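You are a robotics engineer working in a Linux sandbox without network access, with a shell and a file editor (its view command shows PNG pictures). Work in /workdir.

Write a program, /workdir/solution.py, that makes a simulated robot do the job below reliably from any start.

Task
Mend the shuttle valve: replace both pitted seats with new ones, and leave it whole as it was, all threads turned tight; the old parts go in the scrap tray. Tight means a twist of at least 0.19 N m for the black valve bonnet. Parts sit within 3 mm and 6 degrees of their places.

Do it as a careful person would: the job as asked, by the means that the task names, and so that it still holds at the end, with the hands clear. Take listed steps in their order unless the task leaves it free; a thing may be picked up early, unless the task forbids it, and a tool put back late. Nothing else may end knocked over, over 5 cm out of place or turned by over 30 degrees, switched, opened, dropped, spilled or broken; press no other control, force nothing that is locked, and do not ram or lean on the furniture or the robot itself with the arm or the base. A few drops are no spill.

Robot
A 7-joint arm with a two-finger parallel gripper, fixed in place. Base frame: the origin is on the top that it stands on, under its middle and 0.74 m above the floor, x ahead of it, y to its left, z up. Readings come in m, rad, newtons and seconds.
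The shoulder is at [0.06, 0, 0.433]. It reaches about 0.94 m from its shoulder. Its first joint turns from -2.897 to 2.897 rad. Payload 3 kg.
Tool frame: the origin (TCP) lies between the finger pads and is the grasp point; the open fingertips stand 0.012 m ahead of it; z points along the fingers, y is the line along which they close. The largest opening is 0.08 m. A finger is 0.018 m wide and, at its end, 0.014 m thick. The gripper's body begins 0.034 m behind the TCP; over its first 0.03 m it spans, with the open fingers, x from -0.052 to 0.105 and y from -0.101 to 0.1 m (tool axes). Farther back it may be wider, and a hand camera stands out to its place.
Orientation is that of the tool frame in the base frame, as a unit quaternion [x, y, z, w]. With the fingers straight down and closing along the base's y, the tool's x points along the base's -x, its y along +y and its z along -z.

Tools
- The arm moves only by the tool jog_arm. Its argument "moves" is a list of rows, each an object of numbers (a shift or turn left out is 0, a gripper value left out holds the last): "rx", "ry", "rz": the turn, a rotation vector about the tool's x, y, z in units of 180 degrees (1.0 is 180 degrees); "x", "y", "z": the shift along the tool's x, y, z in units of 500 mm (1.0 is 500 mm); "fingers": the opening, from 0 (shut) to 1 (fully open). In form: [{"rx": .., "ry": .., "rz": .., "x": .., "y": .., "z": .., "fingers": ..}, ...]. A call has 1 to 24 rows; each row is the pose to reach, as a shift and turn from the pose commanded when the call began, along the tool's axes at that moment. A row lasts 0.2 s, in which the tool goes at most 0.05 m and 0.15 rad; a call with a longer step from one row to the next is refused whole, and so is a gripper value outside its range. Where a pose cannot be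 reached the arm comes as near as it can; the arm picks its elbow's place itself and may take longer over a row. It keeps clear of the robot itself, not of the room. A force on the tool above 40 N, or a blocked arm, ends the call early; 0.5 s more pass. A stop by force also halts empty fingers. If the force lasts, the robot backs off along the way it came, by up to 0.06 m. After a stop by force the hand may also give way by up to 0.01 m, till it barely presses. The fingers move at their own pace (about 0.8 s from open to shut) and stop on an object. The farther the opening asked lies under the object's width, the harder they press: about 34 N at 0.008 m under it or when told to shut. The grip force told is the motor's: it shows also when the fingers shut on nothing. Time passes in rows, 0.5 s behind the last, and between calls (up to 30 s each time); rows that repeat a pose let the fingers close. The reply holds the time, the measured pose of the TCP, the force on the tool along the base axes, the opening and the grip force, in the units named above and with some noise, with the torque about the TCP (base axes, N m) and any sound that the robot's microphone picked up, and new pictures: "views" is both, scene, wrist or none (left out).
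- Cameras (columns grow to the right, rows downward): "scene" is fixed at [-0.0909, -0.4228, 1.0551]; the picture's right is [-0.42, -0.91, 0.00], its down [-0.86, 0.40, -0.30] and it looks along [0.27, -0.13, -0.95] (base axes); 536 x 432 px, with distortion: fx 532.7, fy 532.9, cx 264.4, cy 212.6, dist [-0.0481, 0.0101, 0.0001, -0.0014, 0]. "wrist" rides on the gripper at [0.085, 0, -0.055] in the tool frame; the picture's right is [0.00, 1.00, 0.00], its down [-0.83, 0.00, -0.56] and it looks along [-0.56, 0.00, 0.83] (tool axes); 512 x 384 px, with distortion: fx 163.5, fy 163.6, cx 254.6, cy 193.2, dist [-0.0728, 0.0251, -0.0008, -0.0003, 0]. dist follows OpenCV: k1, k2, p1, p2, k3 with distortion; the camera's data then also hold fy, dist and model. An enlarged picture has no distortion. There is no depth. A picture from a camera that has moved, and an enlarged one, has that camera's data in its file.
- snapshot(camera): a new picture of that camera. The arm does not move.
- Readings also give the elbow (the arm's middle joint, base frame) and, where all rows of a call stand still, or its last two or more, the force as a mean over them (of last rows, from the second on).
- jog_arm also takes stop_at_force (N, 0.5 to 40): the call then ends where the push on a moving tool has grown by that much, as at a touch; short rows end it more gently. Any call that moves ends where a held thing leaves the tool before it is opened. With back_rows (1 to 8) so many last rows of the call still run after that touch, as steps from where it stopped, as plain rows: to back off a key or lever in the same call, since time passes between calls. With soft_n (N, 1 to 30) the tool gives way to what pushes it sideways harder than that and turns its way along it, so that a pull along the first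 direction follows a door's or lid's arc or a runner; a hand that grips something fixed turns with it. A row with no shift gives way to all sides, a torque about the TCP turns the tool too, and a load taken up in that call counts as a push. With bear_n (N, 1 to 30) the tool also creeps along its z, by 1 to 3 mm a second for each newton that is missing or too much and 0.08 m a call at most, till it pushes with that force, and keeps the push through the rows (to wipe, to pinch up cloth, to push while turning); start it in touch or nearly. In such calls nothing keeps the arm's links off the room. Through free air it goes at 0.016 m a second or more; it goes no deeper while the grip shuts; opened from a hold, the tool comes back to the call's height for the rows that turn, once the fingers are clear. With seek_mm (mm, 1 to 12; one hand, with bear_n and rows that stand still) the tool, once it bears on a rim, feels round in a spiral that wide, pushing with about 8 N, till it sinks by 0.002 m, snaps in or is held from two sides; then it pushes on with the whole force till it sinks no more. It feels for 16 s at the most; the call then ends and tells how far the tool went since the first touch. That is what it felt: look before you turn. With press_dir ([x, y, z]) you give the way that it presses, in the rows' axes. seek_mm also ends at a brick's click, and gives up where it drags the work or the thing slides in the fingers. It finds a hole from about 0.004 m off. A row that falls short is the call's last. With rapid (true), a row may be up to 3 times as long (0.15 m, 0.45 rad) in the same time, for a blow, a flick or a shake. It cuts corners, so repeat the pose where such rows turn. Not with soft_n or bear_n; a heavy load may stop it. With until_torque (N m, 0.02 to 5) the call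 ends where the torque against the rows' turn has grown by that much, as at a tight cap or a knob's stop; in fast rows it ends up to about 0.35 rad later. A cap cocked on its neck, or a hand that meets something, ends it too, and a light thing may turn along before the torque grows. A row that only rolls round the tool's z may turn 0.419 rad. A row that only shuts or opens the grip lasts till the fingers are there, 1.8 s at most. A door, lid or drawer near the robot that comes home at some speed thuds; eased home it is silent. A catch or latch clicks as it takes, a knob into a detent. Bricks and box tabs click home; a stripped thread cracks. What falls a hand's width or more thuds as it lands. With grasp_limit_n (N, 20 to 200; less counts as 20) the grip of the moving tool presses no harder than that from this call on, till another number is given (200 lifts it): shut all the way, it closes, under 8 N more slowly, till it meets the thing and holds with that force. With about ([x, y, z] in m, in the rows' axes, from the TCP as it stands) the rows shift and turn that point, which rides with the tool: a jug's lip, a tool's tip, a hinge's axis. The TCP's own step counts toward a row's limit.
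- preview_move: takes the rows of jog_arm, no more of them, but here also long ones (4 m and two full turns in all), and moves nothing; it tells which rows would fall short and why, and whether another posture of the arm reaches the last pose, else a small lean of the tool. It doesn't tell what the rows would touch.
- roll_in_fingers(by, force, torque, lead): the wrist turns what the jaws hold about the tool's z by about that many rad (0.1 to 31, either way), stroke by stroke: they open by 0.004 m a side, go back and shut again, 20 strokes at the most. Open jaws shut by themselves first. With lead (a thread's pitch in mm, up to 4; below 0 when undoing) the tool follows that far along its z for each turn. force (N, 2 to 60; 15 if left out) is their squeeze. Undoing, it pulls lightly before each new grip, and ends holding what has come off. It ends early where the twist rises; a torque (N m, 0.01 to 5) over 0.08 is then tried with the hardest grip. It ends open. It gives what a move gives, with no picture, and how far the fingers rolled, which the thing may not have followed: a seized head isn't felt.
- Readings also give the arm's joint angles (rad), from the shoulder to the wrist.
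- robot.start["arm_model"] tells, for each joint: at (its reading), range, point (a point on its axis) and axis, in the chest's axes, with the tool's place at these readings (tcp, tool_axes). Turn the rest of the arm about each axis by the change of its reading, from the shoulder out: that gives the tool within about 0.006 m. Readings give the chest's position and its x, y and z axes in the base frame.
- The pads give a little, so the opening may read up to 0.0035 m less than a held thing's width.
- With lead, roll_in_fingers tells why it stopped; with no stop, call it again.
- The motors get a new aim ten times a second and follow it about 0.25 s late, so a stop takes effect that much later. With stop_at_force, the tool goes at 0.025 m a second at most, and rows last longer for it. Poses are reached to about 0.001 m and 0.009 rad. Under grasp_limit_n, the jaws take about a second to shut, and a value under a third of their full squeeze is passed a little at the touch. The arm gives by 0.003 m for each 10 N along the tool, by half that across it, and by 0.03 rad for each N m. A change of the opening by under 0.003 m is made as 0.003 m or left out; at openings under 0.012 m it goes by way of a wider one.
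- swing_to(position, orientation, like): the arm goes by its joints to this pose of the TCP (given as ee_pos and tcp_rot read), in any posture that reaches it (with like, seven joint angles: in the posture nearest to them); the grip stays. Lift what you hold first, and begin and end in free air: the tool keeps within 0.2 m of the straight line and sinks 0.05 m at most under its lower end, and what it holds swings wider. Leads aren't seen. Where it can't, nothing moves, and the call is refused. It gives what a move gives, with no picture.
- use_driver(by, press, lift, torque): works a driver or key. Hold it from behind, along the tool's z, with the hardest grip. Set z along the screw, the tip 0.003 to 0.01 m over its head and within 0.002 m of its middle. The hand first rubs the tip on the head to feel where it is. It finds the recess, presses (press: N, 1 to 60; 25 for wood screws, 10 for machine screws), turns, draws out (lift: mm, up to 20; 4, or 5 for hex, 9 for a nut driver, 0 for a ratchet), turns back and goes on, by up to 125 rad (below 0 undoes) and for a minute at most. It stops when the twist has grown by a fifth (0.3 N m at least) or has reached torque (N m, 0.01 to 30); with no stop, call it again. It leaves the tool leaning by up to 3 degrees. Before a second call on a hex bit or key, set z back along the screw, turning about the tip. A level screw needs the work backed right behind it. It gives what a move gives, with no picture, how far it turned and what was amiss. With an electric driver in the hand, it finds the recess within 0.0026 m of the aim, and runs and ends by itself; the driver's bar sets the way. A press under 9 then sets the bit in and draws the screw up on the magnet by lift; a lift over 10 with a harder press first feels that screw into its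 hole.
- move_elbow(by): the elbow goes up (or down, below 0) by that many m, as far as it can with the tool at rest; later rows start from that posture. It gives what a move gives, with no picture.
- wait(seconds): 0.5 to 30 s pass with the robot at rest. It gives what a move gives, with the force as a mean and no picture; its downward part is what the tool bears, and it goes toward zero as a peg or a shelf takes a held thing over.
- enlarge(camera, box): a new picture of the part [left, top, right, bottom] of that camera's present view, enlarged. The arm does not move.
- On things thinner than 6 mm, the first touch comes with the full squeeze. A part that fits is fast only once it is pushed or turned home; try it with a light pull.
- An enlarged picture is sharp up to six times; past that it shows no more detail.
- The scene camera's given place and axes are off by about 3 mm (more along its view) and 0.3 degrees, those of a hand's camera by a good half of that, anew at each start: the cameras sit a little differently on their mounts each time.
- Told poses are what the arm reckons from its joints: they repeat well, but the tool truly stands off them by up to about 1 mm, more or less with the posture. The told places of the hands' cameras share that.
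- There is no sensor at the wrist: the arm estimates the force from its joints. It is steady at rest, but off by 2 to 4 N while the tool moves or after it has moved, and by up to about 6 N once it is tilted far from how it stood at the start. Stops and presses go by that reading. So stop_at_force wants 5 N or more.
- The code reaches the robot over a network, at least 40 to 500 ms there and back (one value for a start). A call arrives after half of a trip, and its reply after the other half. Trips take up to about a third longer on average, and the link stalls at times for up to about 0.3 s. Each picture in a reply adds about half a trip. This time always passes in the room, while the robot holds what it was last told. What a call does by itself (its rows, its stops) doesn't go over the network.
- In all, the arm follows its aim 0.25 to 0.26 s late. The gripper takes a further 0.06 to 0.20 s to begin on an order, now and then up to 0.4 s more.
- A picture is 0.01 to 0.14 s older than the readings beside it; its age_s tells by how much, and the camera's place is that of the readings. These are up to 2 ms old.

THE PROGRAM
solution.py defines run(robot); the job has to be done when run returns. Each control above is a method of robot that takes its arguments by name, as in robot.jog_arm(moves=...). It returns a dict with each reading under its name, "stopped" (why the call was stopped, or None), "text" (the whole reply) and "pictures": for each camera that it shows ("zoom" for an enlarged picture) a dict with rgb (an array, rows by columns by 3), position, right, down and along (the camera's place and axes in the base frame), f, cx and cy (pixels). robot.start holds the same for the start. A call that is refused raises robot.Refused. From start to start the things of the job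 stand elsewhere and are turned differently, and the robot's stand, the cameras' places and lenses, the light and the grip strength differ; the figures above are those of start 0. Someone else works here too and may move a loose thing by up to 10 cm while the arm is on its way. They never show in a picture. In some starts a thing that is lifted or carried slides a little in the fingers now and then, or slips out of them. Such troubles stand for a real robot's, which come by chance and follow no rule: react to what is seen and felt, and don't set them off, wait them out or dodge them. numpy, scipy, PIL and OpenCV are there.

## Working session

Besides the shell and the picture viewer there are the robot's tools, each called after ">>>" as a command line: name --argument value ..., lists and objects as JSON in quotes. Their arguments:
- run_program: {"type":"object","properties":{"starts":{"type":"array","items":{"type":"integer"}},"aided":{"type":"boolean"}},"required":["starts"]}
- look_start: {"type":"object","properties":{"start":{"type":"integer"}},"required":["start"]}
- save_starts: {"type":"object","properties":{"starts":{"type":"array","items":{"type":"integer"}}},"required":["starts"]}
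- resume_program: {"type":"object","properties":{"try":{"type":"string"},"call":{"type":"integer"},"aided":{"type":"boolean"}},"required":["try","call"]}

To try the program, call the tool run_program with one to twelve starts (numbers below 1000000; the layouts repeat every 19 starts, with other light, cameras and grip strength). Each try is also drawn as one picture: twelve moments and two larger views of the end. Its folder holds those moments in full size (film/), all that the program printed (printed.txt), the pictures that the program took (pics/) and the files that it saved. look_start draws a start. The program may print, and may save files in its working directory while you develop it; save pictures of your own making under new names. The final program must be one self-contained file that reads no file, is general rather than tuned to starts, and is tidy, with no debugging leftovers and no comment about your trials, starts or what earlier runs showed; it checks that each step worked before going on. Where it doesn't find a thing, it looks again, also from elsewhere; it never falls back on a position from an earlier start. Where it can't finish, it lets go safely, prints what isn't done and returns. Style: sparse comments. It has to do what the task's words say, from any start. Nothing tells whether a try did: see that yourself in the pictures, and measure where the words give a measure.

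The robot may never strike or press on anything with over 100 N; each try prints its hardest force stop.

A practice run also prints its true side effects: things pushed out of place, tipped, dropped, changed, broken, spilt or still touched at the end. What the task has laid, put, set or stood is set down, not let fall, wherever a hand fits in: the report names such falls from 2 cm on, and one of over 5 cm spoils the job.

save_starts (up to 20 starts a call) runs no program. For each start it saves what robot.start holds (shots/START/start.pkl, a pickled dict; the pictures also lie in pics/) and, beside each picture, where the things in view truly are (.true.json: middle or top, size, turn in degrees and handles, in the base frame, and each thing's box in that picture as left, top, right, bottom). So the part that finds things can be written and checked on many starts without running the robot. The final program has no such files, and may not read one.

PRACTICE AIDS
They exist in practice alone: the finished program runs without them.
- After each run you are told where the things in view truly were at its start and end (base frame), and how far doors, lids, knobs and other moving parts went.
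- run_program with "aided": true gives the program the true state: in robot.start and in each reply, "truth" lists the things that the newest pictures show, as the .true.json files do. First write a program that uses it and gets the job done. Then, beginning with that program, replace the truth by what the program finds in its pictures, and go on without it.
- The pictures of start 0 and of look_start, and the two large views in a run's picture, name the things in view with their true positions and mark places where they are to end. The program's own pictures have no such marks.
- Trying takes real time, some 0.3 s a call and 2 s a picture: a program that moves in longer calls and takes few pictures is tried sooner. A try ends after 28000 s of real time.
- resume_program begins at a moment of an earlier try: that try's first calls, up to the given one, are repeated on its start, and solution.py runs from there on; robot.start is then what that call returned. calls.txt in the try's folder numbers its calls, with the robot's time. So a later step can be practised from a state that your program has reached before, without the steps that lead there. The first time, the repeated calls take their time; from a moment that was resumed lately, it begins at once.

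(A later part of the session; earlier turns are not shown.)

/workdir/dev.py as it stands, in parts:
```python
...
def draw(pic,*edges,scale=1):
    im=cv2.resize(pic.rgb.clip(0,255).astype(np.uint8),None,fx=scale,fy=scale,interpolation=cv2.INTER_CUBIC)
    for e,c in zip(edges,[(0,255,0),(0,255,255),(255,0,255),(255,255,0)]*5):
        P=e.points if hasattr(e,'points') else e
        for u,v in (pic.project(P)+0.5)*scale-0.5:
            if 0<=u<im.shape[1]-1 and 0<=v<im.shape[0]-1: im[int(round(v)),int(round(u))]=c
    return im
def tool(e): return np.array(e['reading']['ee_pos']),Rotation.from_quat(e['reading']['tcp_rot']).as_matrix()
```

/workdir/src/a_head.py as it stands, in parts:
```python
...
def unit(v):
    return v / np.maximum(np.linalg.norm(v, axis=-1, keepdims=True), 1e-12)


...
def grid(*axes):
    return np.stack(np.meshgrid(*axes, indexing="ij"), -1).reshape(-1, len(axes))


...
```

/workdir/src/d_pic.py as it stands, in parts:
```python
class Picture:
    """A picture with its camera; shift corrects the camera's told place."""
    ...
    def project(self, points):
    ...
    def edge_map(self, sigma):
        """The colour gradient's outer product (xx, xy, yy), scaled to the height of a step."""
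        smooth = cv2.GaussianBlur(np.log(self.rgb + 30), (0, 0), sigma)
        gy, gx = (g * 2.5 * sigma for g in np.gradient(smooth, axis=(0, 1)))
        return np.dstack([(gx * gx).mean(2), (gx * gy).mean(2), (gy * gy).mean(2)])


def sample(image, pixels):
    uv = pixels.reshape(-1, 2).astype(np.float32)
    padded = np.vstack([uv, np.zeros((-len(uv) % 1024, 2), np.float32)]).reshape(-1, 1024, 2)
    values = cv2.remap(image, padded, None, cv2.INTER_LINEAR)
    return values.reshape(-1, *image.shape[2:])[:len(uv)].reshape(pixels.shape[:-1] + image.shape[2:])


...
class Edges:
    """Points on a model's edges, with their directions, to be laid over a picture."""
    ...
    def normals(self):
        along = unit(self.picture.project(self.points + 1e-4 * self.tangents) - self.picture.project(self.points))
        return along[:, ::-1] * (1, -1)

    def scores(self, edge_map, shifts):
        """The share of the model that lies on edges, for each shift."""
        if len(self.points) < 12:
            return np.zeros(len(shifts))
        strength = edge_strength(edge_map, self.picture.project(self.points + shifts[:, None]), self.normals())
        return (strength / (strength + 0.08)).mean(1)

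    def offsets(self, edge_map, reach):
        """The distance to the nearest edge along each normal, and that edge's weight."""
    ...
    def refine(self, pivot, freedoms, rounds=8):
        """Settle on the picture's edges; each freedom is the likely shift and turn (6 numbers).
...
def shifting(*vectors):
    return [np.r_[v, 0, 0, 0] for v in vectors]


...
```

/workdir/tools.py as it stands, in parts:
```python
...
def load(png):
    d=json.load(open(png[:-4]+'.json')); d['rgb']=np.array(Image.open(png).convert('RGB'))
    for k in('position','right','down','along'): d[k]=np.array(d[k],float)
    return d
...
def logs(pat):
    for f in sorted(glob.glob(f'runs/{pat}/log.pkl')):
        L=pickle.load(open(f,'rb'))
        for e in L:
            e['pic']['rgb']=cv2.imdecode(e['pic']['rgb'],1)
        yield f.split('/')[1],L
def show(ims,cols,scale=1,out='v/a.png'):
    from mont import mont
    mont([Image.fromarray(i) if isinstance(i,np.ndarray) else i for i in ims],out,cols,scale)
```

```bash
cd /workdir && cat src/c_arm.py src/d_pic.py
```

```text
class Stance:
    """A way to hold the hand over a place: its yaw, lean and last joint."""

    def __init__(self, yaw, lean, q7):
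        self.yaw, self.lean, self.q7 = yaw, lean, q7
        self.axes = tool_axes(yaw, lean)


class Arm:
    """Moves the hand, and keeps it and the arm off the known obstacles."""

    def __init__(self, robot):
        self.robot = robot
        self.reading = robot.start
        self.kin = Kinematics(robot.start)
        self.aim, self.aim_axes = self.position, self.axes
        self.opening = self.reading["finger_gap"]
        self.load = None
        self.room = {
            "bench": Solid.level(0.0),
            "stand": Solid.box((0, 0), 0.0, (-0.2, 0.152), (-0.138, 0.223), 0.1),
            "mast": Solid.post((-0.16, 0.17), 0.035, 2.0),
        }

    @property
    def position(self):
        return np.array(self.reading["ee_pos"], float)

    @property
    def axes(self):
        return Rotation.from_quat(self.reading["tcp_rot"]).as_matrix()

    @property
    def joints(self):
        return np.array(self.reading["joint angles"], float)

    @property
    def gap(self):
        return self.reading["finger_gap"]

    def call(self, tool, **arguments):
        self.reading = getattr(self.robot, tool)(**arguments)
        return self.reading

    def check_load(self):
        if self.load is not None and not self.load.part.fits(self.gap):
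            self.load = None
            raise Lost("the part has slipped out of the fingers")

    def shape(self, opening=None):
        if self.load is None:
            return hand_shape(self.opening if opening is None else opening)
        held = self.load.outline()
        return np.vstack([hand_shape(self.gap if opening is None else opening), np.c_[held, 0 * held[:, 0]]])

    def clearances(self, postures, shape, ignore=()):
        """The free distance to each obstacle (columns) in each posture (rows)."""
        places, frames = self.kin.forward(np.asarray(postures))
        hand = places[7][:, None] + shape[:, :3] @ frames[6].transpose(0, 2, 1)
        elbow, wrist, across = places[3], places[5], frames[4][..., 1]
        links = [elbow + t * (wrist - elbow) + s * across for t in (0, 0.3, 0.55, 0.8, 1) for s in (-0.05, 0, 0.05)]
        points = np.concatenate([hand, np.stack(links, 1)], 1)
        radii = np.r_[shape[:, 3], np.full(len(links), 0.068)]
        solids = [solid for name, solid in self.room.items() if not name.startswith(tuple(ignore))]
        return np.stack([(solid.distance(points) - radii).min(1) for solid in solids], 1)

    def stances(self, places, yaws=None, leans=(0.0,), shape=None, ignore=(), rolls=(0.0,)):
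        """Cost and stance, best first, of the ways to reach all places(axes), also when rolled."""
        shape = self.shape() if shape is None else shape
        yaws = np.radians(np.arange(0, 360, 10)) if yaws is None else yaws
        found = []
        for lean, swivels in itertools.product(leans, ((0.0,), (-0.3, 0.3), (-0.5, 0.5))):
            if found and min(cost for cost, _ in found) < 1 + 3 * abs(swivels[0]) + 20 * abs(lean - leans[0]):
                continue
            for yaw, swivel in itertools.product(yaws, swivels):
                axes = tool_axes(yaw, lean)
                points = places(axes)
                q7 = wrap(self.kin.azimuth(points[0]) - yaw + math.pi + swivel + 0.8) - 0.8
                postures = []
                for point, roll in itertools.product(points, rolls):
                    near = postures[-1] if postures else None
                    postures.append(self.kin.inverse(point, axes @ rot_z(roll), q7 + roll, near))
                    if postures[-1] is None:
                        break
                else:
                    postures = np.array(postures)
                    free = self.clearances(postures, shape, ignore).min(0)
                    if free.min() > 0:
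                        tight = (np.maximum(1 - free[1:] / 0.035, 0) ** 2).sum()
                        strained = max(1 - self.kin.margin(postures).min() / 0.2, 0) ** 2
                        strained += max(0.9 - postures[:, 3].min(), 0) * 4 + max(abs(q7 + 0.8) - 2.2, 0)
                        cost = 8 * tight + 5 * strained + 3 * abs(swivel) + 20 * abs(lean - leans[0])
                        found.append((cost + 0.1 * abs(q7 - self.joints[6]), Stance(yaw, lean, q7)))
        return sorted(found, key=lambda item: item[0])

    def stance(self, places, **options):
        found = self.stances(places, **options)
        if not found:
            raise Trouble("the hand cannot get there")
        return found[0][1]

    def route(self, goal):
        """Postures that lead to the goal by straight joint moves, clear of the room."""
        start, shape = self.joints, self.shape()
        wanted = np.minimum(self.clearances([start, goal], shape).min(0) - 0.006, 0.035)
        wanted[0] = min(self.clearances([start, goal], shape)[:, 0].min() - 0.02, CARRY_HEIGHT - 0.01)

        def raised(q, z):
            places, frames = self.kin.forward(q)
            if places[7][2] > z - 0.02:
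                return q
            outward = unit(flat(places[7] - self.kin.shoulder))
            for shift in (0, 0.04, -0.04, 0.08, -0.08, 0.12):
                via = self.kin.inverse(flat(places[7], z) + shift * outward, frames[6], q[6], q)
                if via is not None and self.kin.margin(via) > 0.06:
                    return via
            return q

        def clear(a, b):
            path = np.linspace(a, b, 3 + int(np.abs(b - a).max() / 0.04))
            return (self.clearances(path, shape).min(0) >= wanted).all()

        for z in (0.0, 0.2, 0.25, 0.3, 0.36, 0.42):
            a, b = raised(start, z), raised(goal, z)
            for vias in ([], [a], [b], [a, b]) if z else ([],):
                legs = [start, *vias, goal]
                if all(clear(p, q) for p, q in zip(legs, legs[1:])):
                    pieces = [np.linspace(p, q, 2 + int(np.abs(q - p)[:6].max() / 1.1))[1:]
                              for p, q in zip(legs, legs[1:]) if np.abs(q - p).max() > 1e-6]
                    return np.vstack(pieces or [goal])
        raise Trouble("there is no clear way for the arm")

    def travel(self, position, stance):
        goal = self.kin.inverse(position, stance.axes, stance.q7)
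        if goal is None:
            raise Trouble("the place is out of reach")
        route = self.route(goal)
        for i, q in enumerate(route):
            places, frames = self.kin.forward(q)
            aim, axes = (position, stance.axes) if i == len(route) - 1 else (places[7], frames[6])
            self.call("swing_to", position=aim.tolist(), like=q.tolist(),
                      orientation=Rotation.from_matrix(axes).as_quat().tolist())
            self.aim, self.aim_axes = aim, axes
            if self.reading["stopped"] or np.linalg.norm(self.position - aim) > 0.005:
                self.aim, self.aim_axes = self.position, self.axes
                self.check_load()
                raise Trouble("the arm was held up on its way")
            self.check_load()

    def move(self, position=None, axes=None, step=0.025, turn=0.12, opening=None, rest=0, **stops):
        """Go straight to a pose; tells whether it got there without a stop."""
        position = self.aim if position is None else np.asarray(position, float)
        axes = self.aim_axes if axes is None else axes
        while True:
            shift = self.aim_axes.T @ (position - self.aim)
            spin = Rotation.from_matrix(self.aim_axes.T @ axes).as_rotvec()
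            count = max(1, math.ceil(np.linalg.norm(shift) / step), math.ceil(np.linalg.norm(spin) / turn))
            shares = ([i / count for i in range(1, count + 1)] + [1.0] * rest)[:24]
            rows = [dict(zip(("x", "y", "z", "rx", "ry", "rz"), (s * np.r_[shift / 0.5, spin / math.pi]).tolist()))
                    for s in shares]
            if opening is not None:
                self.opening = opening
                rows = [dict(row, fingers=opening / FULL_OPEN) for row in rows]
            origin = self.aim
            reading = self.call("jog_arm", moves=rows, **stops)
            self.aim = origin + self.aim_axes @ shift * shares[-1]
            self.aim_axes = self.aim_axes @ Rotation.from_rotvec(spin * shares[-1]).as_matrix()
            short = "out of reach" in reading["text"]
            if reading["stopped"] and "row's line" in reading["stopped"]:
                way = unit(position - origin)
                self.aim, self.aim_axes = origin + way * (way @ (self.position - origin)), self.aim_axes
            elif reading["stopped"] or short:
                self.aim, self.aim_axes = self.position, self.axes
            self.check_load()
            if short:
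                raise Trouble("the arm cannot follow")
            if reading["stopped"] or shares[-1] == 1:
                return not reading["stopped"]

    def glide(self, position=None, axes=None, **options):
        if not self.move(position, axes, **options):
            raise Trouble("the hand has met something")

    def fingers(self, opening, **options):
        self.opening = opening
        self.call("jog_arm", moves=[{"fingers": opening / FULL_OPEN}], **options)


class Picture:
    """A picture with its camera; shift corrects the camera's told place."""

    def __init__(self, data, shift=0.0):
        self.rgb = np.asarray(data["rgb"], np.float32)
        self.position = np.array(data["position"], float) + shift
        self.axes = np.array([data["right"], data["down"], data["along"]], float)
        self.focal = np.array([data["f"], data.get("fy", data["f"])], float)
        self.centre = np.array([data["cx"], data["cy"]], float)
        self.dist = np.array(data.get("dist", np.zeros(5)), float)
        self.size = np.array(self.rgb.shape[1::-1])

    def project(self, points):
        local = (points - self.position) @ self.axes.T
        xy = np.clip(local[..., :2] / np.maximum(local[..., 2:], 1e-6), -3, 3)
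        if self.dist.any():
            k1, k2, p1, p2, k3 = self.dist
            x, y = xy[..., 0], xy[..., 1]
            r = x * x + y * y
            xy = np.stack([x * k + 2 * p1 * x * y + p2 * (r + 2 * x * x),
                           y * k + 2 * p2 * x * y + p1 * (r + 2 * y * y)], -1)
        return xy * self.focal + self.centre

    def inside(self, pixels, border=1):
        return ((pixels >= border) & (pixels <= self.size - 1 - border)).all(-1)

    def scale(self, point):
        """Pixels to the metre at that point."""
        return self.focal[0] / max((point - self.position) @ self.axes[2], 1e-3)

    def edge_map(self, sigma):
        """The colour gradient's outer product (xx, xy, yy), scaled to the height of a step."""
        smooth = cv2.GaussianBlur(np.log(self.rgb + 30), (0, 0), sigma)
        gy, gx = (g * 2.5 * sigma for g in np.gradient(smooth, axis=(0, 1)))
        return np.dstack([(gx * gx).mean(2), (gx * gy).mean(2), (gy * gy).mean(2)])


def sample(image, pixels):
    uv = pixels.reshape(-1, 2).astype(np.float32)
    padded = np.vstack([uv, np.zeros((-len(uv) % 1024, 2), np.float32)]).reshape(-1, 1024, 2)
    values = cv2.remap(image, padded, None, cv2.INTER_LINEAR)
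    return values.reshape(-1, *image.shape[2:])[:len(uv)].reshape(pixels.shape[:-1] + image.shape[2:])


def edge_strength(edge_map, pixels, normals):
    """How strong an edge with that normal lies at each pixel."""
    xx, xy, yy = np.moveaxis(sample(edge_map, pixels), -1, 0)
    u, v = normals[..., 0], normals[..., 1]
    across = np.maximum(xx * u * u + 2 * xy * u * v + yy * v * v, 0)
    return np.maximum(np.sqrt(across) - np.sqrt(np.maximum(xx + yy - across, 0)), 0)


class Edges:
    """Points on a model's edges, with their directions, to be laid over a picture."""

    def __init__(self, picture, points, tangents):
        seen = picture.inside(picture.project(points), 3)
        self.picture, self.points, self.tangents = picture, points[seen], tangents[seen]

    def normals(self):
        along = unit(self.picture.project(self.points + 1e-4 * self.tangents) - self.picture.project(self.points))
        return along[:, ::-1] * (1, -1)

    def scores(self, edge_map, shifts):
        """The share of the model that lies on edges, for each shift."""
        if len(self.points) < 12:
            return np.zeros(len(shifts))
        strength = edge_strength(edge_map, self.picture.project(self.points + shifts[:, None]), self.normals())
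        return (strength / (strength + 0.08)).mean(1)

    def offsets(self, edge_map, reach):
        """The distance to the nearest edge along each normal, and that edge's weight."""
        steps = np.arange(-reach - 0.5, reach + 0.75, 0.5)
        normals = self.normals()[:, None]
        strength = edge_strength(edge_map, self.picture.project(self.points)[:, None] + steps[:, None] * normals, normals)
        before, middle, after = strength[:, :-2], strength[:, 1:-1], strength[:, 2:]
        peaks = np.where((middle > before) & (middle >= after), middle, 0)
        best = (peaks * np.exp(-(steps[1:-1] / reach) ** 2)).argmax(1)
        a, b, c, peak = (m[np.arange(len(best)), best] for m in (before, middle, after, peaks))
        fine = np.clip(0.5 * (a - c) / np.minimum(a - 2 * b + c, -1e-9), -1, 1)
        return steps[1:-1][best] + 0.5 * fine, peak ** 2 / (peak ** 2 + 0.06 ** 2)

    def refine(self, pivot, freedoms, rounds=8):
        """Settle on the picture's edges; each freedom is the likely shift and turn (6 numbers).

        Gives the shift of the pivot, the turn about it and the share of the model that is seen.
        """
        freedoms = np.array(freedoms, float)
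        amounts, start, tangents = np.zeros(len(freedoms)), self.points, self.tangents
        if len(start) < 12:
            return np.zeros(3), np.eye(3), 0.0
        edge_map = self.picture.edge_map(1.2)
        for reach in np.linspace(5, 2, rounds):
            offsets, weights = self.offsets(edge_map, reach)
            weights = weights / (1 + (offsets / (0.4 * reach)) ** 2) ** 2
            drift = freedoms[:, None, :3] + np.cross(freedoms[:, None, 3:], self.points - pivot)
            moved = self.picture.project(self.points + 0.01 * drift) - self.picture.project(self.points)
            slope = (100 * moved * self.normals()).sum(-1)
            weighted = slope * weights * 40 / len(weights)
            amounts += np.linalg.solve(weighted @ slope.T + np.eye(len(amounts)), weighted @ offsets - amounts)
            shift, spin = np.split(amounts @ freedoms, 2)
            turn = Rotation.from_rotvec(spin).as_matrix()
            self.points, self.tangents = (start - pivot) @ turn.T + pivot + shift, tangents @ turn.T
        offsets, weights = self.offsets(edge_map, 2)
        return shift, turn, float((weights * (np.abs(offsets) < 1.3)).mean())


def shifting(*vectors):
    return [np.r_[v, 0, 0, 0] for v in vectors]


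def turning(*vectors):
    return [np.r_[0, 0, 0, v] for v in vectors]


def segments(pairs, spacing=0.001):
    points, tangents = [], []
    for a, b in np.array(pairs, float):
        count = max(2, int(np.linalg.norm(b - a) / spacing))
        points.append(a + (np.arange(count)[:, None] + 0.5) / count * (b - a))
        tangents.append(np.tile(unit(b - a), (count, 1)))
    return np.vstack(points), np.vstack(tangents)


class Part:
    """A round part; its outer and inner profiles are (radius, height) pairs in mm, from its foot up."""

    def __init__(self, name, outer, inner=(), bands=(), width=None):
        self.name, self.width = name, width
        self.outer = np.array(outer, float) / 1000
        self.inner = np.array(inner, float).reshape(-1, 2) / 1000
        self.circles = np.vstack([self.outer, self.inner, np.array(bands, float).reshape(-1, 2) / 1000])
        self.radius, self.height = self.outer.max(0)

    def fits(self, gap):
        return -0.004 < gap - self.width < 0.0075


class Pose:
    """Where a part is: the middle of its foot, and its axis."""

    def __init__(self, part, foot, axis=UP, support=0.0):
        self.part, self.foot, self.axis, self.support = part, np.array(foot, float), unit(np.array(axis, float)), support

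    def at(self, height):
        return self.foot + height * self.axis

    @property
    def middle(self):
        return self.at(self.part.height / 2)

    @property
    def tilt(self):
        return math.acos(min(abs(self.axis[2]), 1))

    def moved(self, shift, turn=np.eye(3), pivot=0.0):
        return Pose(self.part, turn @ (self.foot - pivot) + pivot + shift, turn @ self.axis, self.support)

    def sides(self):
        a = unit(np.cross(self.axis, np.eye(3)[np.abs(self.axis).argmin()]))
        return np.array([a, np.cross(self.axis, a), self.axis])

    def outline(self):
        part = self.part
        return np.vstack([ring(r, z, 8) for r, z in part.outer]) @ self.sides() + self.foot

    def covers(self, points):
        part, height = self.part, (points - self.foot) @ self.axis
        radius = np.linalg.norm(points - self.foot - height[..., None] * self.axis, axis=-1)
        solid = radius < np.interp(height, part.outer[:, 1], part.outer[:, 0], 0, 0) - 1e-4
        if len(part.inner):
            solid &= radius > np.interp(height, part.inner[:, 1], part.inner[:, 0], 0) + 1e-4
        return solid & (height > 1e-4) & (height < part.height - 1e-4)

    def edges(self, picture, screens=(), spacing=0.001):
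        """The rims and flanks that the camera sees past the part itself and the screens."""
        frame, points, tangents = self.sides(), [], []
        for radius, z in self.part.circles:
            spokes = ring(1, 0, max(12, int(math.tau * radius / spacing))) @ frame
            points.append(self.at(z) + radius * spokes)
            tangents.append(np.cross(self.axis, spokes))
        x, y, _ = frame @ (picture.position - self.foot)
        for (r0, z0), (r1, z1) in zip(self.part.outer, self.part.outer[1:]):
            for side in (-1, 1) if r0 == r1 and math.hypot(x, y) > 1.2 * r0 else ():
                angle = math.atan2(y, x) + side * math.acos(r0 / math.hypot(x, y))
                spoke = r0 * (math.cos(angle) * frame[0] + math.sin(angle) * frame[1])
                line, directions = segments([(self.at(z0) + spoke, self.at(z1) + spoke)], spacing * 0.6)
                points.append(line)
                tangents.append(directions)
        points, tangents = np.vstack(points), np.vstack(tangents)
        seen = unscreened(picture, points, [self, *screens])
        return Edges(picture, points[seen], tangents[seen])


def unscreened(picture, points, screens):
    depths = np.r_[np.arange(0.0005, 0.012, 0.0007), np.arange(0.012, 0.1, 0.002)]
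    rays = points[:, None] + unit(picture.position - points)[:, None] * depths[:, None]
    return ~np.any([screen.covers(rays).any(1) for screen in screens], 0)
```

```bash
cd /workdir && cat src/x_dbg.py src/x_collect.py tools.py dev.py t_cal.py mont.py; ls runs; nproc; free -g
```

```text
import pickle
_LOG=open('trace.txt','w')
def say(*a): print(*a,file=_LOG,flush=True)
class Spy:
    def __init__(s, robot):
        s._r = robot; s.start = robot.start; s.Refused = robot.Refused; s.log = []; s.tag=''; s.last=robot.start; s.n=0
        s.things = robot.start.get('truth')
    def __getattr__(s, name):
        def f(**kw):
            try: r = getattr(s._r, name)(**kw)
            except s.Refused as e:
                say('   REFUSED', name, e); raise
            s.n+=1
            if r.get('truth') is not None and r.get('pictures'): s.things = r['truth']
            if 'ee_pos' in r:
                s.last=r
                extra=[l[:110] for l in r['text'].split('\n') if not l.startswith(('time_s','ee_pos','tcp_rot','force:','moment:','finger_gap','grasp_force','joint angles','elbow','chest','joints allow','mean','stopped'))]
                say('  #%d'%s.n,name[:5],'t',r['time_s'],r['ee_pos'],'F',r['force'],'Mz',r['moment'][2],'g',r['finger_gap'],'q',np.round(r['joint angles'],2).tolist(),(r['stopped'] or '')[:60],extra or '')
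            for k,p in (r.get('pictures') or {}).items():
                p=dict(p); p['rgb']=cv2.imencode('.png',p['rgb'])[1]
                s.log.append(dict(n=s.n,tag=s.tag,cam=kw.get('camera',k),zoom=k=='zoom',pic=p,truth=r.get('truth'),reading={a:s.last[a] for a in('ee_pos','tcp_rot','finger_gap','joint angles','time_s')}))
            return r
        return f
    def save(s): pickle.dump(s.log,open('log.pkl','wb'))
def zoom(robot,arm,P,half,tag):
    R=arm.axes; c=arm.position+R@[0.085,0,-0.055]; d=R.T@(np.array(P)-c)
    z=d@[-0.5627,0,0.8267]; x=d[1]/z; y=d@[-0.8267,0,-0.5627]/z
    k=1-0.0728*(x*x+y*y)+0.0251*(x*x+y*y)**2; u,v=254.6+163.5*x*k,193.2+163.5*y*k; h=163.5*half/z
    robot.tag=tag
    robot.enlarge(camera='wrist',box=[int(u-h*4/3),int(v-h),int(u+h*4/3),int(v+h)])
def run(robot):
    robot=Spy(robot)
    try: collect(robot)
    finally: robot.save()
def collect(robot):
    arm=Arm(robot); T={}
    def learn():
        for t in robot.things:
            T[(t['name'],tuple(np.round(t.get('centre',t.get('top'))[:2],2)) if t['name']=='new seat' else 'top' in t)]=t
    learn()
    sc=robot.start['pictures']['scene']; C=sc['position']-sc['along']*sc['position'][2]/sc['along'][2]
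    say('centre',C)
    arm.room['clutter']=Solid.level(0.27)
    az=arm.kin.azimuth(C); r=np.clip(apart(C,arm.kin.shoulder),0.4,0.62)
    for da in (-0.25,0.25):
        P=flat(arm.kin.shoulder,0.40)+r*np.array([math.cos(az+da),math.sin(az+da),0])
        st=arm.stance(lambda a:[P],yaws=[az+da+math.pi],leans=(0.45,0.3,0.15,0))
        arm.travel(P,st)
        robot.tag='survey'
        robot.snapshot(camera='wrist'); learn()
        robot.snapshot(camera='scene'); learn()
        for box in ([60,20,270,180],[242,20,452,180],[60,160,270,320],[242,160,452,320]):
            robot.tag='tile'; robot.enlarge(camera='wrist',box=box); learn()
    del arm.room['clutter']
    b=T[('black valve bonnet',False)]; V=flat(b['centre']); vy=math.radians(b['yaw'])
    l=T[('shuttle valve leaflet',False)]; ly=math.radians(l['yaw']); L=flat(l['centre'])-rot_z(ly)@[0,0.0965,0]
    n=unit(np.array([0,-0.265,0.14]))
    arm.room['leaflet']=Solid.box(L,ly,(-0.21,0.21),(0,0.193),0.265,[(*n,0.003)])
    arm.room['valve']=Solid.box(V,vy,(-0.07,0.07),(-0.04,0.04),0.054)
    arm.room['stack']=Solid.post(V,0.021,0.147)
    say('valve',V,vy,'leaflet',L,ly)
    sts=arm.stances(lambda a:[flat(V,0.122),flat(V,0.2)],ignore=['stack'],rolls=np.radians([-90,-45,0,45,90]))
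    st=sts[0][1]; say('stance',sts[0][0],st.yaw,st.q7)
    for k,roll in enumerate((-math.pi/2,0,math.pi/2)):
        s=Stance(st.yaw-roll,0,st.q7+roll)
        arm.travel(flat(V,0.2),s)
        zoom(robot,arm,flat(V,0.135),0.035,'cap_high')
        arm.glide(flat(V,0.17))
        zoom(robot,arm,flat(V,0.135),0.028,'cap')
        arm.glide(flat(V,0.2))
    zoom(robot,arm,arm.position,0.045,'fingers')
    arm.fingers(0.04); zoom(robot,arm,arm.position,0.03,'fingers')
    arm.fingers(0.045)
    spots=[('seat',flat(t['centre'],0.022)) for k,t in T.items() if k[0]=='new seat']+[('holder',V+rot_z(vy)@[-0.18,-0.01,0.016])]
    for tag,P in spots:
        sts=arm.stances(lambda a:[P,P+0.11*UP],leans=(0,-0.15,0.15,0.3))
        st=sts[0][1]; say('stance',tag,P,sts[0][0],st.yaw,st.lean,st.q7)
        arm.travel(P+0.11*UP,st)
        robot.tag=tag+'_wide'; robot.snapshot(camera='wrist')
        zoom(robot,arm,P,0.05,tag+'_high')
        arm.glide(P+0.035*UP)
        zoom(robot,arm,P-0.008*UP,0.028,tag)
        arm.glide(P+0.11*UP)
    t=[t for k,t in T.items() if k[0]=='scrap tray'][0]; P=flat(t.get('centre',t.get('top')),0.027)
    P=P-unit(flat(P-arm.kin.shoulder))*(0.04 if apart(P,arm.kin.shoulder)>0.75 else 0)
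    sts=arm.stances(lambda a:[P,P+0.11*UP],leans=(0,0.15,0.3,0.45))
    st=sts[0][1]; say('stance tray',P,sts[0][0],st.yaw,st.lean,st.q7)
    arm.travel(P+0.11*UP,st)
    robot.tag='tray_wide'; robot.snapshot(camera='wrist')
    arm.glide(P+0.03*UP); arm.glide(P+0.11*UP)
import numpy as np, json, cv2, pickle
from PIL import Image
def load(png):
    d=json.load(open(png[:-4]+'.json')); d['rgb']=np.array(Image.open(png).convert('RGB'))
    for k in('position','right','down','along'): d[k]=np.array(d[k],float)
    return d
def proj(c,P):
    d=np.asarray(P,float)-c['position']; z=d@c['along']; x=d@c['right']/z; y=d@c['down']/z
    if 'dist' in c:
        k1,k2,p1,p2,k3=c['dist']; r=x*x+y*y; k=1+k1*r+k2*r*r+k3*r**3
        x,y=x*k+2*p1*x*y+p2*(r+2*x*x), y*k+p1*(r+2*y*y)+2*p2*x*y
    return np.stack([c['cx']+c['f']*x,c['cy']+c.get('fy',c['f'])*y],-1)
def ray(c,u,v):
    K=np.array([[c['f'],0,c['cx']],[0,c.get('fy',c['f']),c['cy']],[0,0,1]])
    x,y=cv2.undistortPoints(np.array([[[u,v]]],float),K,np.array(c.get('dist',[0]*5),float))[0,0]
    return c['along']+x*c['right']+y*c['down']
def at(c,u,v,z):
    d=ray(c,u,v); return c['position']+d*(z-c['position'][2])/d[2]
def ortho(c,ctr,half,z,n=500,grid=0.01):
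    g=np.linspace(-half,half,n); X,Y=np.meshgrid(ctr[0]+g,ctr[1]-g)
    uv=proj(c,np.stack([X,Y,X*0+z],-1)).astype(np.float32)
    im=cv2.remap(c['rgb'],uv[...,0],uv[...,1],cv2.INTER_LINEAR)
    if grid:
        o=im.copy()
        for k in range(-int(half/grid),int(half/grid)+1):
            p=int(round((k*grid+half)/(2*half)*(n-1))); col=(0,255,255) if k%5==0 else (0,160,0)
            cv2.line(o,(p,0),(p,n),col); cv2.line(o,(0,p),(n,p),col)
        im=cv2.addWeighted(im,.7,o,.3,0)
    return Image.fromarray(im)
import glob
def logs(pat):
    for f in sorted(glob.glob(f'runs/{pat}/log.pkl')):
        L=pickle.load(open(f,'rb'))
        for e in L:
            e['pic']['rgb']=cv2.imdecode(e['pic']['rgb'],1)
        yield f.split('/')[1],L
def show(ims,cols,scale=1,out='v/a.png'):
    from mont import mont
    mont([Image.fromarray(i) if isinstance(i,np.ndarray) else i for i in ims],out,cols,scale)
import glob as _g
for _f in sorted(_g.glob('src/[a-w]_*.py')): exec(compile(open(_f).read(),_f,'exec'))
from tools import logs, show
import pickle
def draw(pic,*edges,scale=1):
    im=cv2.resize(pic.rgb.clip(0,255).astype(np.uint8),None,fx=scale,fy=scale,interpolation=cv2.INTER_CUBIC)
    for e,c in zip(edges,[(0,255,0),(0,255,255),(255,0,255),(255,255,0)]*5):
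        P=e.points if hasattr(e,'points') else e
        for u,v in (pic.project(P)+0.5)*scale-0.5:
            if 0<=u<im.shape[1]-1 and 0<=v<im.shape[0]-1: im[int(round(v)),int(round(u))]=c
    return im
def tool(e): return np.array(e['reading']['ee_pos']),Rotation.from_quat(e['reading']['tcp_rot']).as_matrix()
from dev import *
from scipy.optimize import least_squares
CAP=Part('cap',[(10.5,0),(10.5,15),(9.5,16)])
res={}
for n,L in logs('01[35]_start*'):
    views=[e for e in L if e['tag'] in('cap','cap_high')]
    if len(views)<6: continue
    V=flat([t for t in views[0]['truth'] if 'bonnet' in t['name']][0]['centre'],0.131)
    obs=[]
    for e in views:
        pic=Picture(e['pic']); ps=Pose(CAP,V); E=ps.edges(pic)
        sh=grid(np.arange(-8,8.1,.5),np.arange(-8,8.1,.5),[0])/1000
        s=E.scores(pic.edge_map(0.0005*pic.scale(V)),sh); ps=ps.moved(sh[s.argmax()])
        E=ps.edges(pic); d,_,sup=E.refine(V,shifting(*np.eye(3)*0.003)); ps=ps.moved(d)
        obs.append((tool(e),pic,ps,sup))
    # unknown: cap xyz, cam shift (tool), cam rot (tool)
    def f(x):
        r=[]
        for (p,R),pic,ps,_ in obs:
            P=ps.at(0.012); Q=pic.position+R@x[3:6]+Rotation.from_rotvec(R@x[6:9]).apply(P-pic.position)
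            d=Q-(V+x[:3]+[0,0,0.012]); ray=unit(P-pic.position)
            r+=list((d-ray*(d@ray))/1e-4)+[(d@ray)/1e-3]
        return np.r_[r,x[6:9]/0.003,x[2]/0.0007,x[3:6]/0.003]
    o=least_squares(f,np.zeros(9),x_scale=1e-3); x=o.x
    print(n,'cap',(x[:3]*1e3).round(2),'cam',(x[3:6]*1e3).round(2),'rot',(x[6:]*1e3).round(1),'lat rms',(np.sqrt(np.mean(o.fun[:24].reshape(6,4)[:,:3]**2))*.1).round(3),'depth',o.fun[:24].reshape(6,4)[:,3].round(1),np.round([o[3] for o in obs],2).min())
    res[n]=x
pickle.dump(res,open('cal.pkl','wb'))
show([draw(o[1],o[2].edges(o[1])) for o in obs[:3]],3)
import sys
from PIL import Image
def mont(files,out,cols=2,scale=1.0):
    ims=[Image.open(f).convert('RGB') if isinstance(f,str) else f for f in files]
    w=max(i.width for i in ims);h=max(i.height for i in ims)
    rows=(len(ims)+cols-1)//cols
    M=Image.new('RGB',(w*cols,h*rows))
    for k,i in enumerate(ims): M.paste(i,((k%cols)*w,(k//cols)*h))
    if scale!=1: M=M.resize((int(M.width*scale),int(M.height*scale)),Image.LANCZOS)
    M.save(out)
if __name__=='__main__':
    mont(sys.argv[4:],sys.argv[1],int(sys.argv[2]),float(sys.argv[3]))
002_start0
003_start2
004_start2
005_start2
006_start2
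007_start2
008_start2
009_start2
010_start2
011_start2
012_start2
013_start13
013_start16
013_start6
014_start13
015_start0
015_start1
015_start2
015_start3
015_start4
015_start5
015_start7
015_start8
2
               total        used        free      shared  buff/cache   available
Mem:               3           0           3           0           0           3
Swap:              0           0           0
```

```bash
cd /workdir && cat > t1.py <<'E'
from dev import *
ims=[]
for n,L in logs('01[35]_start*'):
    f=[e for e in L if e['tag']=='fingers']
    if len(f)<2: continue
    print(n,[ (e['pic']['rgb'].shape,round(e['pic']['f']),e['reading']['finger_gap']) for e in f])
    ims+= [f[1]['pic']['rgb']]
show(ims[:9],3,0.9)
E
python t1.py
```

```text
013_start16 [((384, 512, 3), 376, 0.08), ((384, 512, 3), 568, 0.0401)]
013_start6 [((384, 512, 3), 376, 0.08), ((384, 512, 3), 568, 0.04)]
015_start0 [((384, 512, 3), 376, 0.0801), ((384, 512, 3), 568, 0.0399)]
015_start1 [((384, 512, 3), 376, 0.08), ((384, 512, 3), 568, 0.0402)]
015_start2 [((384, 512, 3), 376, 0.08), ((384, 512, 3), 568, 0.04)]
015_start3 [((384, 512, 3), 376, 0.08), ((384, 512, 3), 568, 0.0402)]
015_start4 [((384, 512, 3), 376, 0.08), ((384, 512, 3), 568, 0.04)]
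015_start5 [((384, 512, 3), 376, 0.0799), ((384, 512, 3), 568, 0.0401)]
015_start7 [((384, 512, 3), 376, 0.0799), ((384, 512, 3), 568, 0.04)]
015_start8 [((384, 512, 3), 376, 0.0802), ((384, 512, 3), 568, 0.0399)]
```

View /workdir/v/a.png

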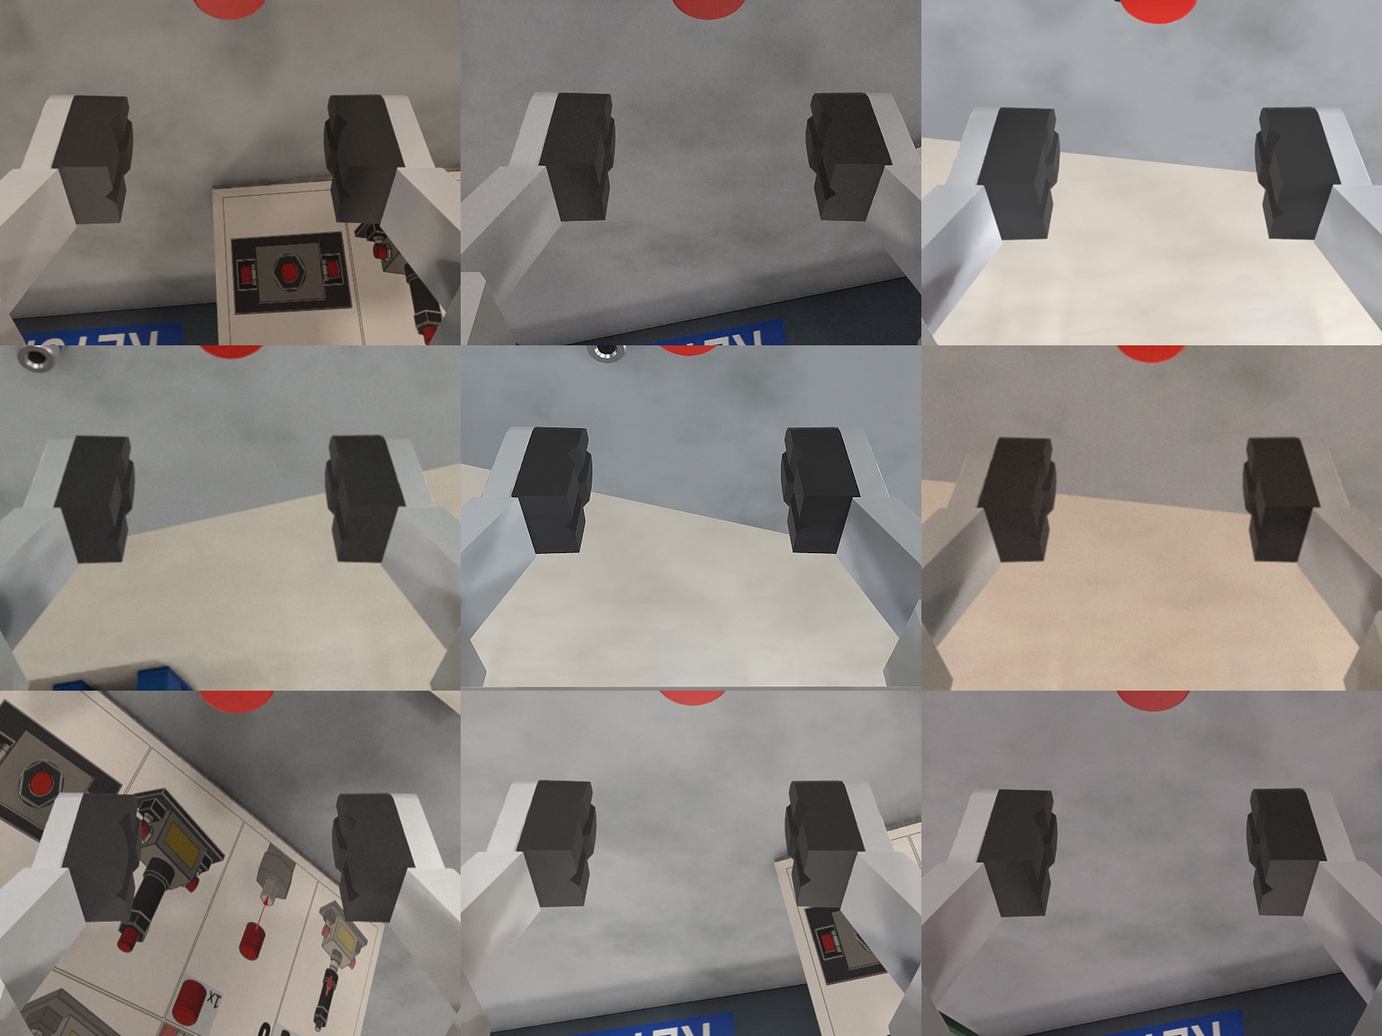

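View /workdir/start0/pics/000_scene.png

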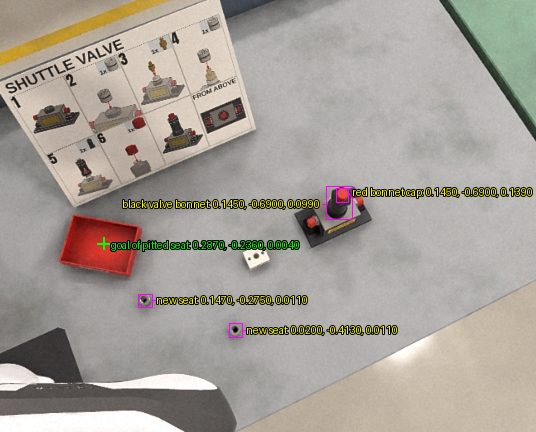

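```bash
cd /workdir && cat > t_pad.py <<'E'
from dev import *
from scipy.optimize import least_squares
cal=pickle.load(open('cal.pkl','rb'))
def model(g,gap):
    x1,z1,z2,x2,yo1,yo2=g
    L=[]
    for s in(-1,1):
        h=gap/2
        L+=[((x1,s*(h+.002),z1),(x1,s*(h+.0065),z1)),((x1,s*(h+yo1),z1-.002),(x1,s*(h+yo2),z2+.002)),((x2,s*(h+.002),z2),(x2,s*(h+.0065),z2))]
    return L
def pts(g,gap):
    P=[];T=[]
    for (a,b),n in zip(np.array(model(g,gap)),(10,20,10)*2):
        P.append(np.linspace(a,b,n));T.append(np.tile(unit(b-a),(n,1)))
    return np.vstack(P),np.vstack(T)
g0=np.array([.009,.012,-.009,-.009,.0075,.0075])
data=[];ims=[]
for n,L in logs('01[35]_start*'):
    for e in [e for e in L if e['tag']=='fingers']:
        p,R=tool(e); gap=round(e['reading']['finger_gap'],2)
        pic=Picture(e['pic']); P,T=pts(g0,gap); E=Edges(pic,P@R.T+p,T@R.T)
        assert len(E.points)==80
        sh=grid(*[np.arange(-5,5.1,.5)/1000]*3)@R.T
        s=E.scores(pic.edge_map(2),sh); d0=sh[s.argmax()]; E.points=E.points+d0
        d,_,sup=E.refine(p,shifting(*np.eye(3)*.003))
        off,w=E.offsets(pic.edge_map(1.2),3)
        uv=pic.project(E.points)+off[:,None]*E.normals()
        data.append((n,p,R,gap,pic,uv,E.normals(),w))
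        print(n,gap,(-(d0+d)@R*1e3).round(2),round(sup,2),(cal[n][3:6]*1e3).round(2),(cal[n][6:]*1e3).round(1))
        if gap<.05: ims.append(draw(pic,E))
show(ims[:2],2,1.4)
names=sorted(cal)
def f(x):
    g=x[:6];r=[]
    for n,p,R,gap,pic,uv,nn,w in data:
        c=x[6+6*names.index(n):][:6]
        P,_=pts(g,gap); P=P@R.T+p
        Q=pic.position+Rotation.from_rotvec(-R@c[3:]).apply(P-R@c[:3]-pic.position)
        r+=list(((pic.project(Q)-uv)*nn).sum(1)*w/.5)
    for i,n in enumerate(names):
        c=x[6+6*i:][:6]
        r+=list((c[:3]-cal[n][3:6])/[.0004,.0004,.0012])+list(c[3:]/.003)
    return np.array(r)
o=least_squares(f,np.r_[g0,np.zeros(6*len(names))],x_scale=1e-3,loss='soft_l1')
print((o.x[:6]*1e3).round(2), np.sqrt(np.mean(o.fun[:1600]**2))*.5)
for i,n in enumerate(names): print(n,(o.x[6+6*i:][:6]*1e3).round(2),(cal[n][3:]*1e3).round(2))
E
python t_pad.py
```

```text
013_start16 0.08 [-2.88  1.46  3.53] 0.64 [-0.02  0.62 -0.53] [-1.9  2.8 -0. ]
013_start16 0.04 [-4.9   1.44  5.48] 0.61 [-0.02  0.62 -0.53] [-1.9  2.8 -0. ]
013_start6 0.08 [-2.54 -2.62  3.37] 0.63 [-0.44 -3.74 -0.63] [-0.1  3.   0.3]
013_start6 0.04 [-4.48 -2.5   5.26] 0.62 [-0.44 -3.74 -0.63] [-0.1  3.   0.3]
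015_start0 0.08 [-1.63 -1.88  6.29] 0.62 [ 0.   -0.76  1.57] [-0.7  5.   0. ]
015_start0 0.04 [-3.78 -1.85  0.3 ] 0.58 [ 0.   -0.76  1.57] [-0.7  5.   0. ]
015_start1 0.08 [-2.06  0.75  2.87] 0.6 [-0.65  0.53 -1.52] [-0.8  3.1 -0. ]
015_start1 0.04 [-3.97  1.02  4.5 ] 0.6 [-0.65  0.53 -1.52] [-0.8  3.1 -0. ]
015_start2 0.08 [-2.81  1.68  1.59] 0.61 [-1.39  1.38 -2.79] [ 1.5  2.8 -0.2]
015_start2 0.04 [-4.8   1.89  3.41] 0.61 [-1.39  1.38 -2.79] [ 1.5  2.8 -0.2]
015_start3 0.08 [0.18 1.6  1.44] 0.6 [ 1.09  0.78 -2.47] [-0.7  2.4  0.1]
015_start3 0.04 [-1.98  1.58  3.37] 0.6 [ 1.09  0.78 -2.47] [-0.7  2.4  0.1]
015_start4 0.08 [-0.26 -0.21  4.77] 0.62 [ 1.08 -0.95  0.3 ] [1.2 1.3 0.1]
015_start4 0.04 [-2.34 -0.14 -1.56] 0.59 [ 1.08 -0.95  0.3 ] [1.2 1.3 0.1]
015_start5 0.08 [-3.07  0.27  2.05] 0.62 [-0.07  0.53 -2.27] [ 0.9  4.4 -0.2]
015_start5 0.04 [-5.09  0.22  4.02] 0.64 [-0.07  0.53 -2.27] [ 0.9  4.4 -0.2]
015_start7 0.08 [-1.02  1.34  3.01] 0.7 [ 1.13  0.4  -1.81] [-0.6  6.4 -0.1]
015_start7 0.04 [-3.1   1.44  4.76] 0.61 [ 1.13  0.4  -1.81] [-0.6  6.4 -0.1]
015_start8 0.08 [-3.42  0.52  5.29] 0.61 [-1.42 -0.27  0.79] [3.5 2.9 0. ]
015_start8 0.04 [-5.56  0.58 -0.56] 0.58 [-1.42 -0.27  0.79] [3.5 2.9 0. ]
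[  7.5    9.66   9.61 -59.87   9.39   9.35] 0.3822829675912784
013_start16 [-2.99  1.18 -2.87 -4.12 23.18 -0.38] [-0.02  0.62 -0.53 -1.89  2.82 -0.05]
013_start6 [-1.1  -2.78 -1.3  -0.47 -0.1  -0.01] [-0.44 -3.74 -0.63 -0.14  2.99  0.31]
015_start0 [   7.85   -1.77   13.3     0.38 -143.62    1.09] [ 0.   -0.76  1.57 -0.74  4.98  0.02]
015_start1 [-0.62  2.45 -1.96  6.72 -0.34 11.22] [-0.65  0.53 -1.52 -0.78  3.08 -0.03]
015_start2 [-1.44  3.33 -3.16  8.92 -0.76  9.  ] [-1.39  1.38 -2.79  1.54  2.84 -0.15]
015_start3 [ 1.57  1.42 -3.39 -2.36  0.51 -0.46] [ 1.09  0.78 -2.47 -0.71  2.41  0.1 ]
015_start4 [ 1.0410e+01  3.0000e-02  1.3230e+01  1.8100e+00 -1.5932e+02  1.4700e+00] [ 1.08 -0.95  0.3   1.15  1.25  0.07]
015_start5 [-1.73  0.23 -2.72  0.43  1.07 -0.63] [-0.07  0.53 -2.27  0.87  4.39 -0.18]
015_start7 [ 0.41  1.78 -1.82 -0.95  0.14  4.3 ] [ 1.13  0.4  -1.81 -0.64  6.35 -0.1 ]
015_start8 [   6.76    0.65   13.02    0.2  -154.84    1.14] [-1.42 -0.27  0.79  3.51  2.94  0.  ]
```

View /workdir/v/a.png

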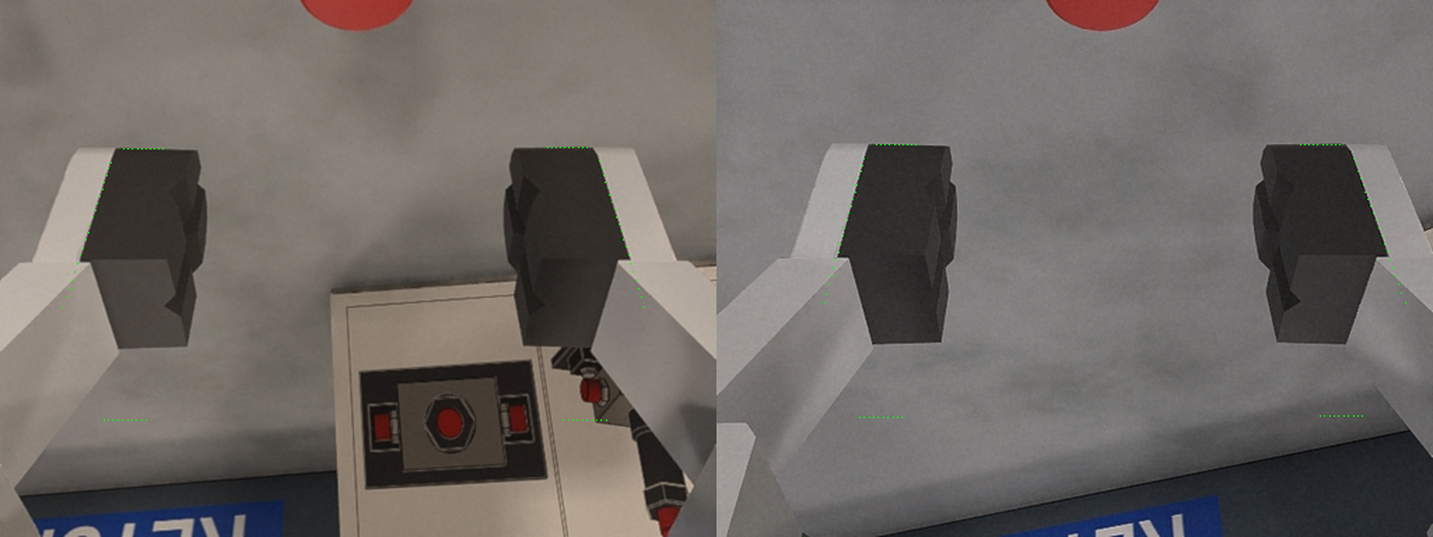

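```bash
cd /workdir && cat > t1.py <<'E'
from dev import *
cal=pickle.load(open('cal.pkl','rb'))
ims=[]
for n,L in logs('015_start0'):
    for e in [e for e in L if e['tag']=='fingers']:
        p,R=tool(e); pic=Picture(e['pic'],R@cal[n][3:6]); h=e['reading']['finger_gap']/2
        # ortho on the plane x=.009 and on y-z
        for x in(.009,):
            Y,Z=np.meshgrid(np.linspace(-.004,.02,480),np.linspace(.016,-.016,640))
            P=np.stack([Y*0+x,-(Y+h),Z],-1)@R.T+p
            im=(sample(pic.rgb,pic.project(P))*1.0).clip(0,255)
            im=(255*(im/255)**.6).astype(np.uint8)
            o=im.copy()
            for k in range(0,640,40): cv2.line(o,(0,k),(480,k),(0,255,0)); cv2.line(o,(k,0),(k,640),(0,255,0))
            ims.append(cv2.addWeighted(im,.8,o,.2,0))
show(ims,2)
E
python t1.py
```

```text
(no output)
```

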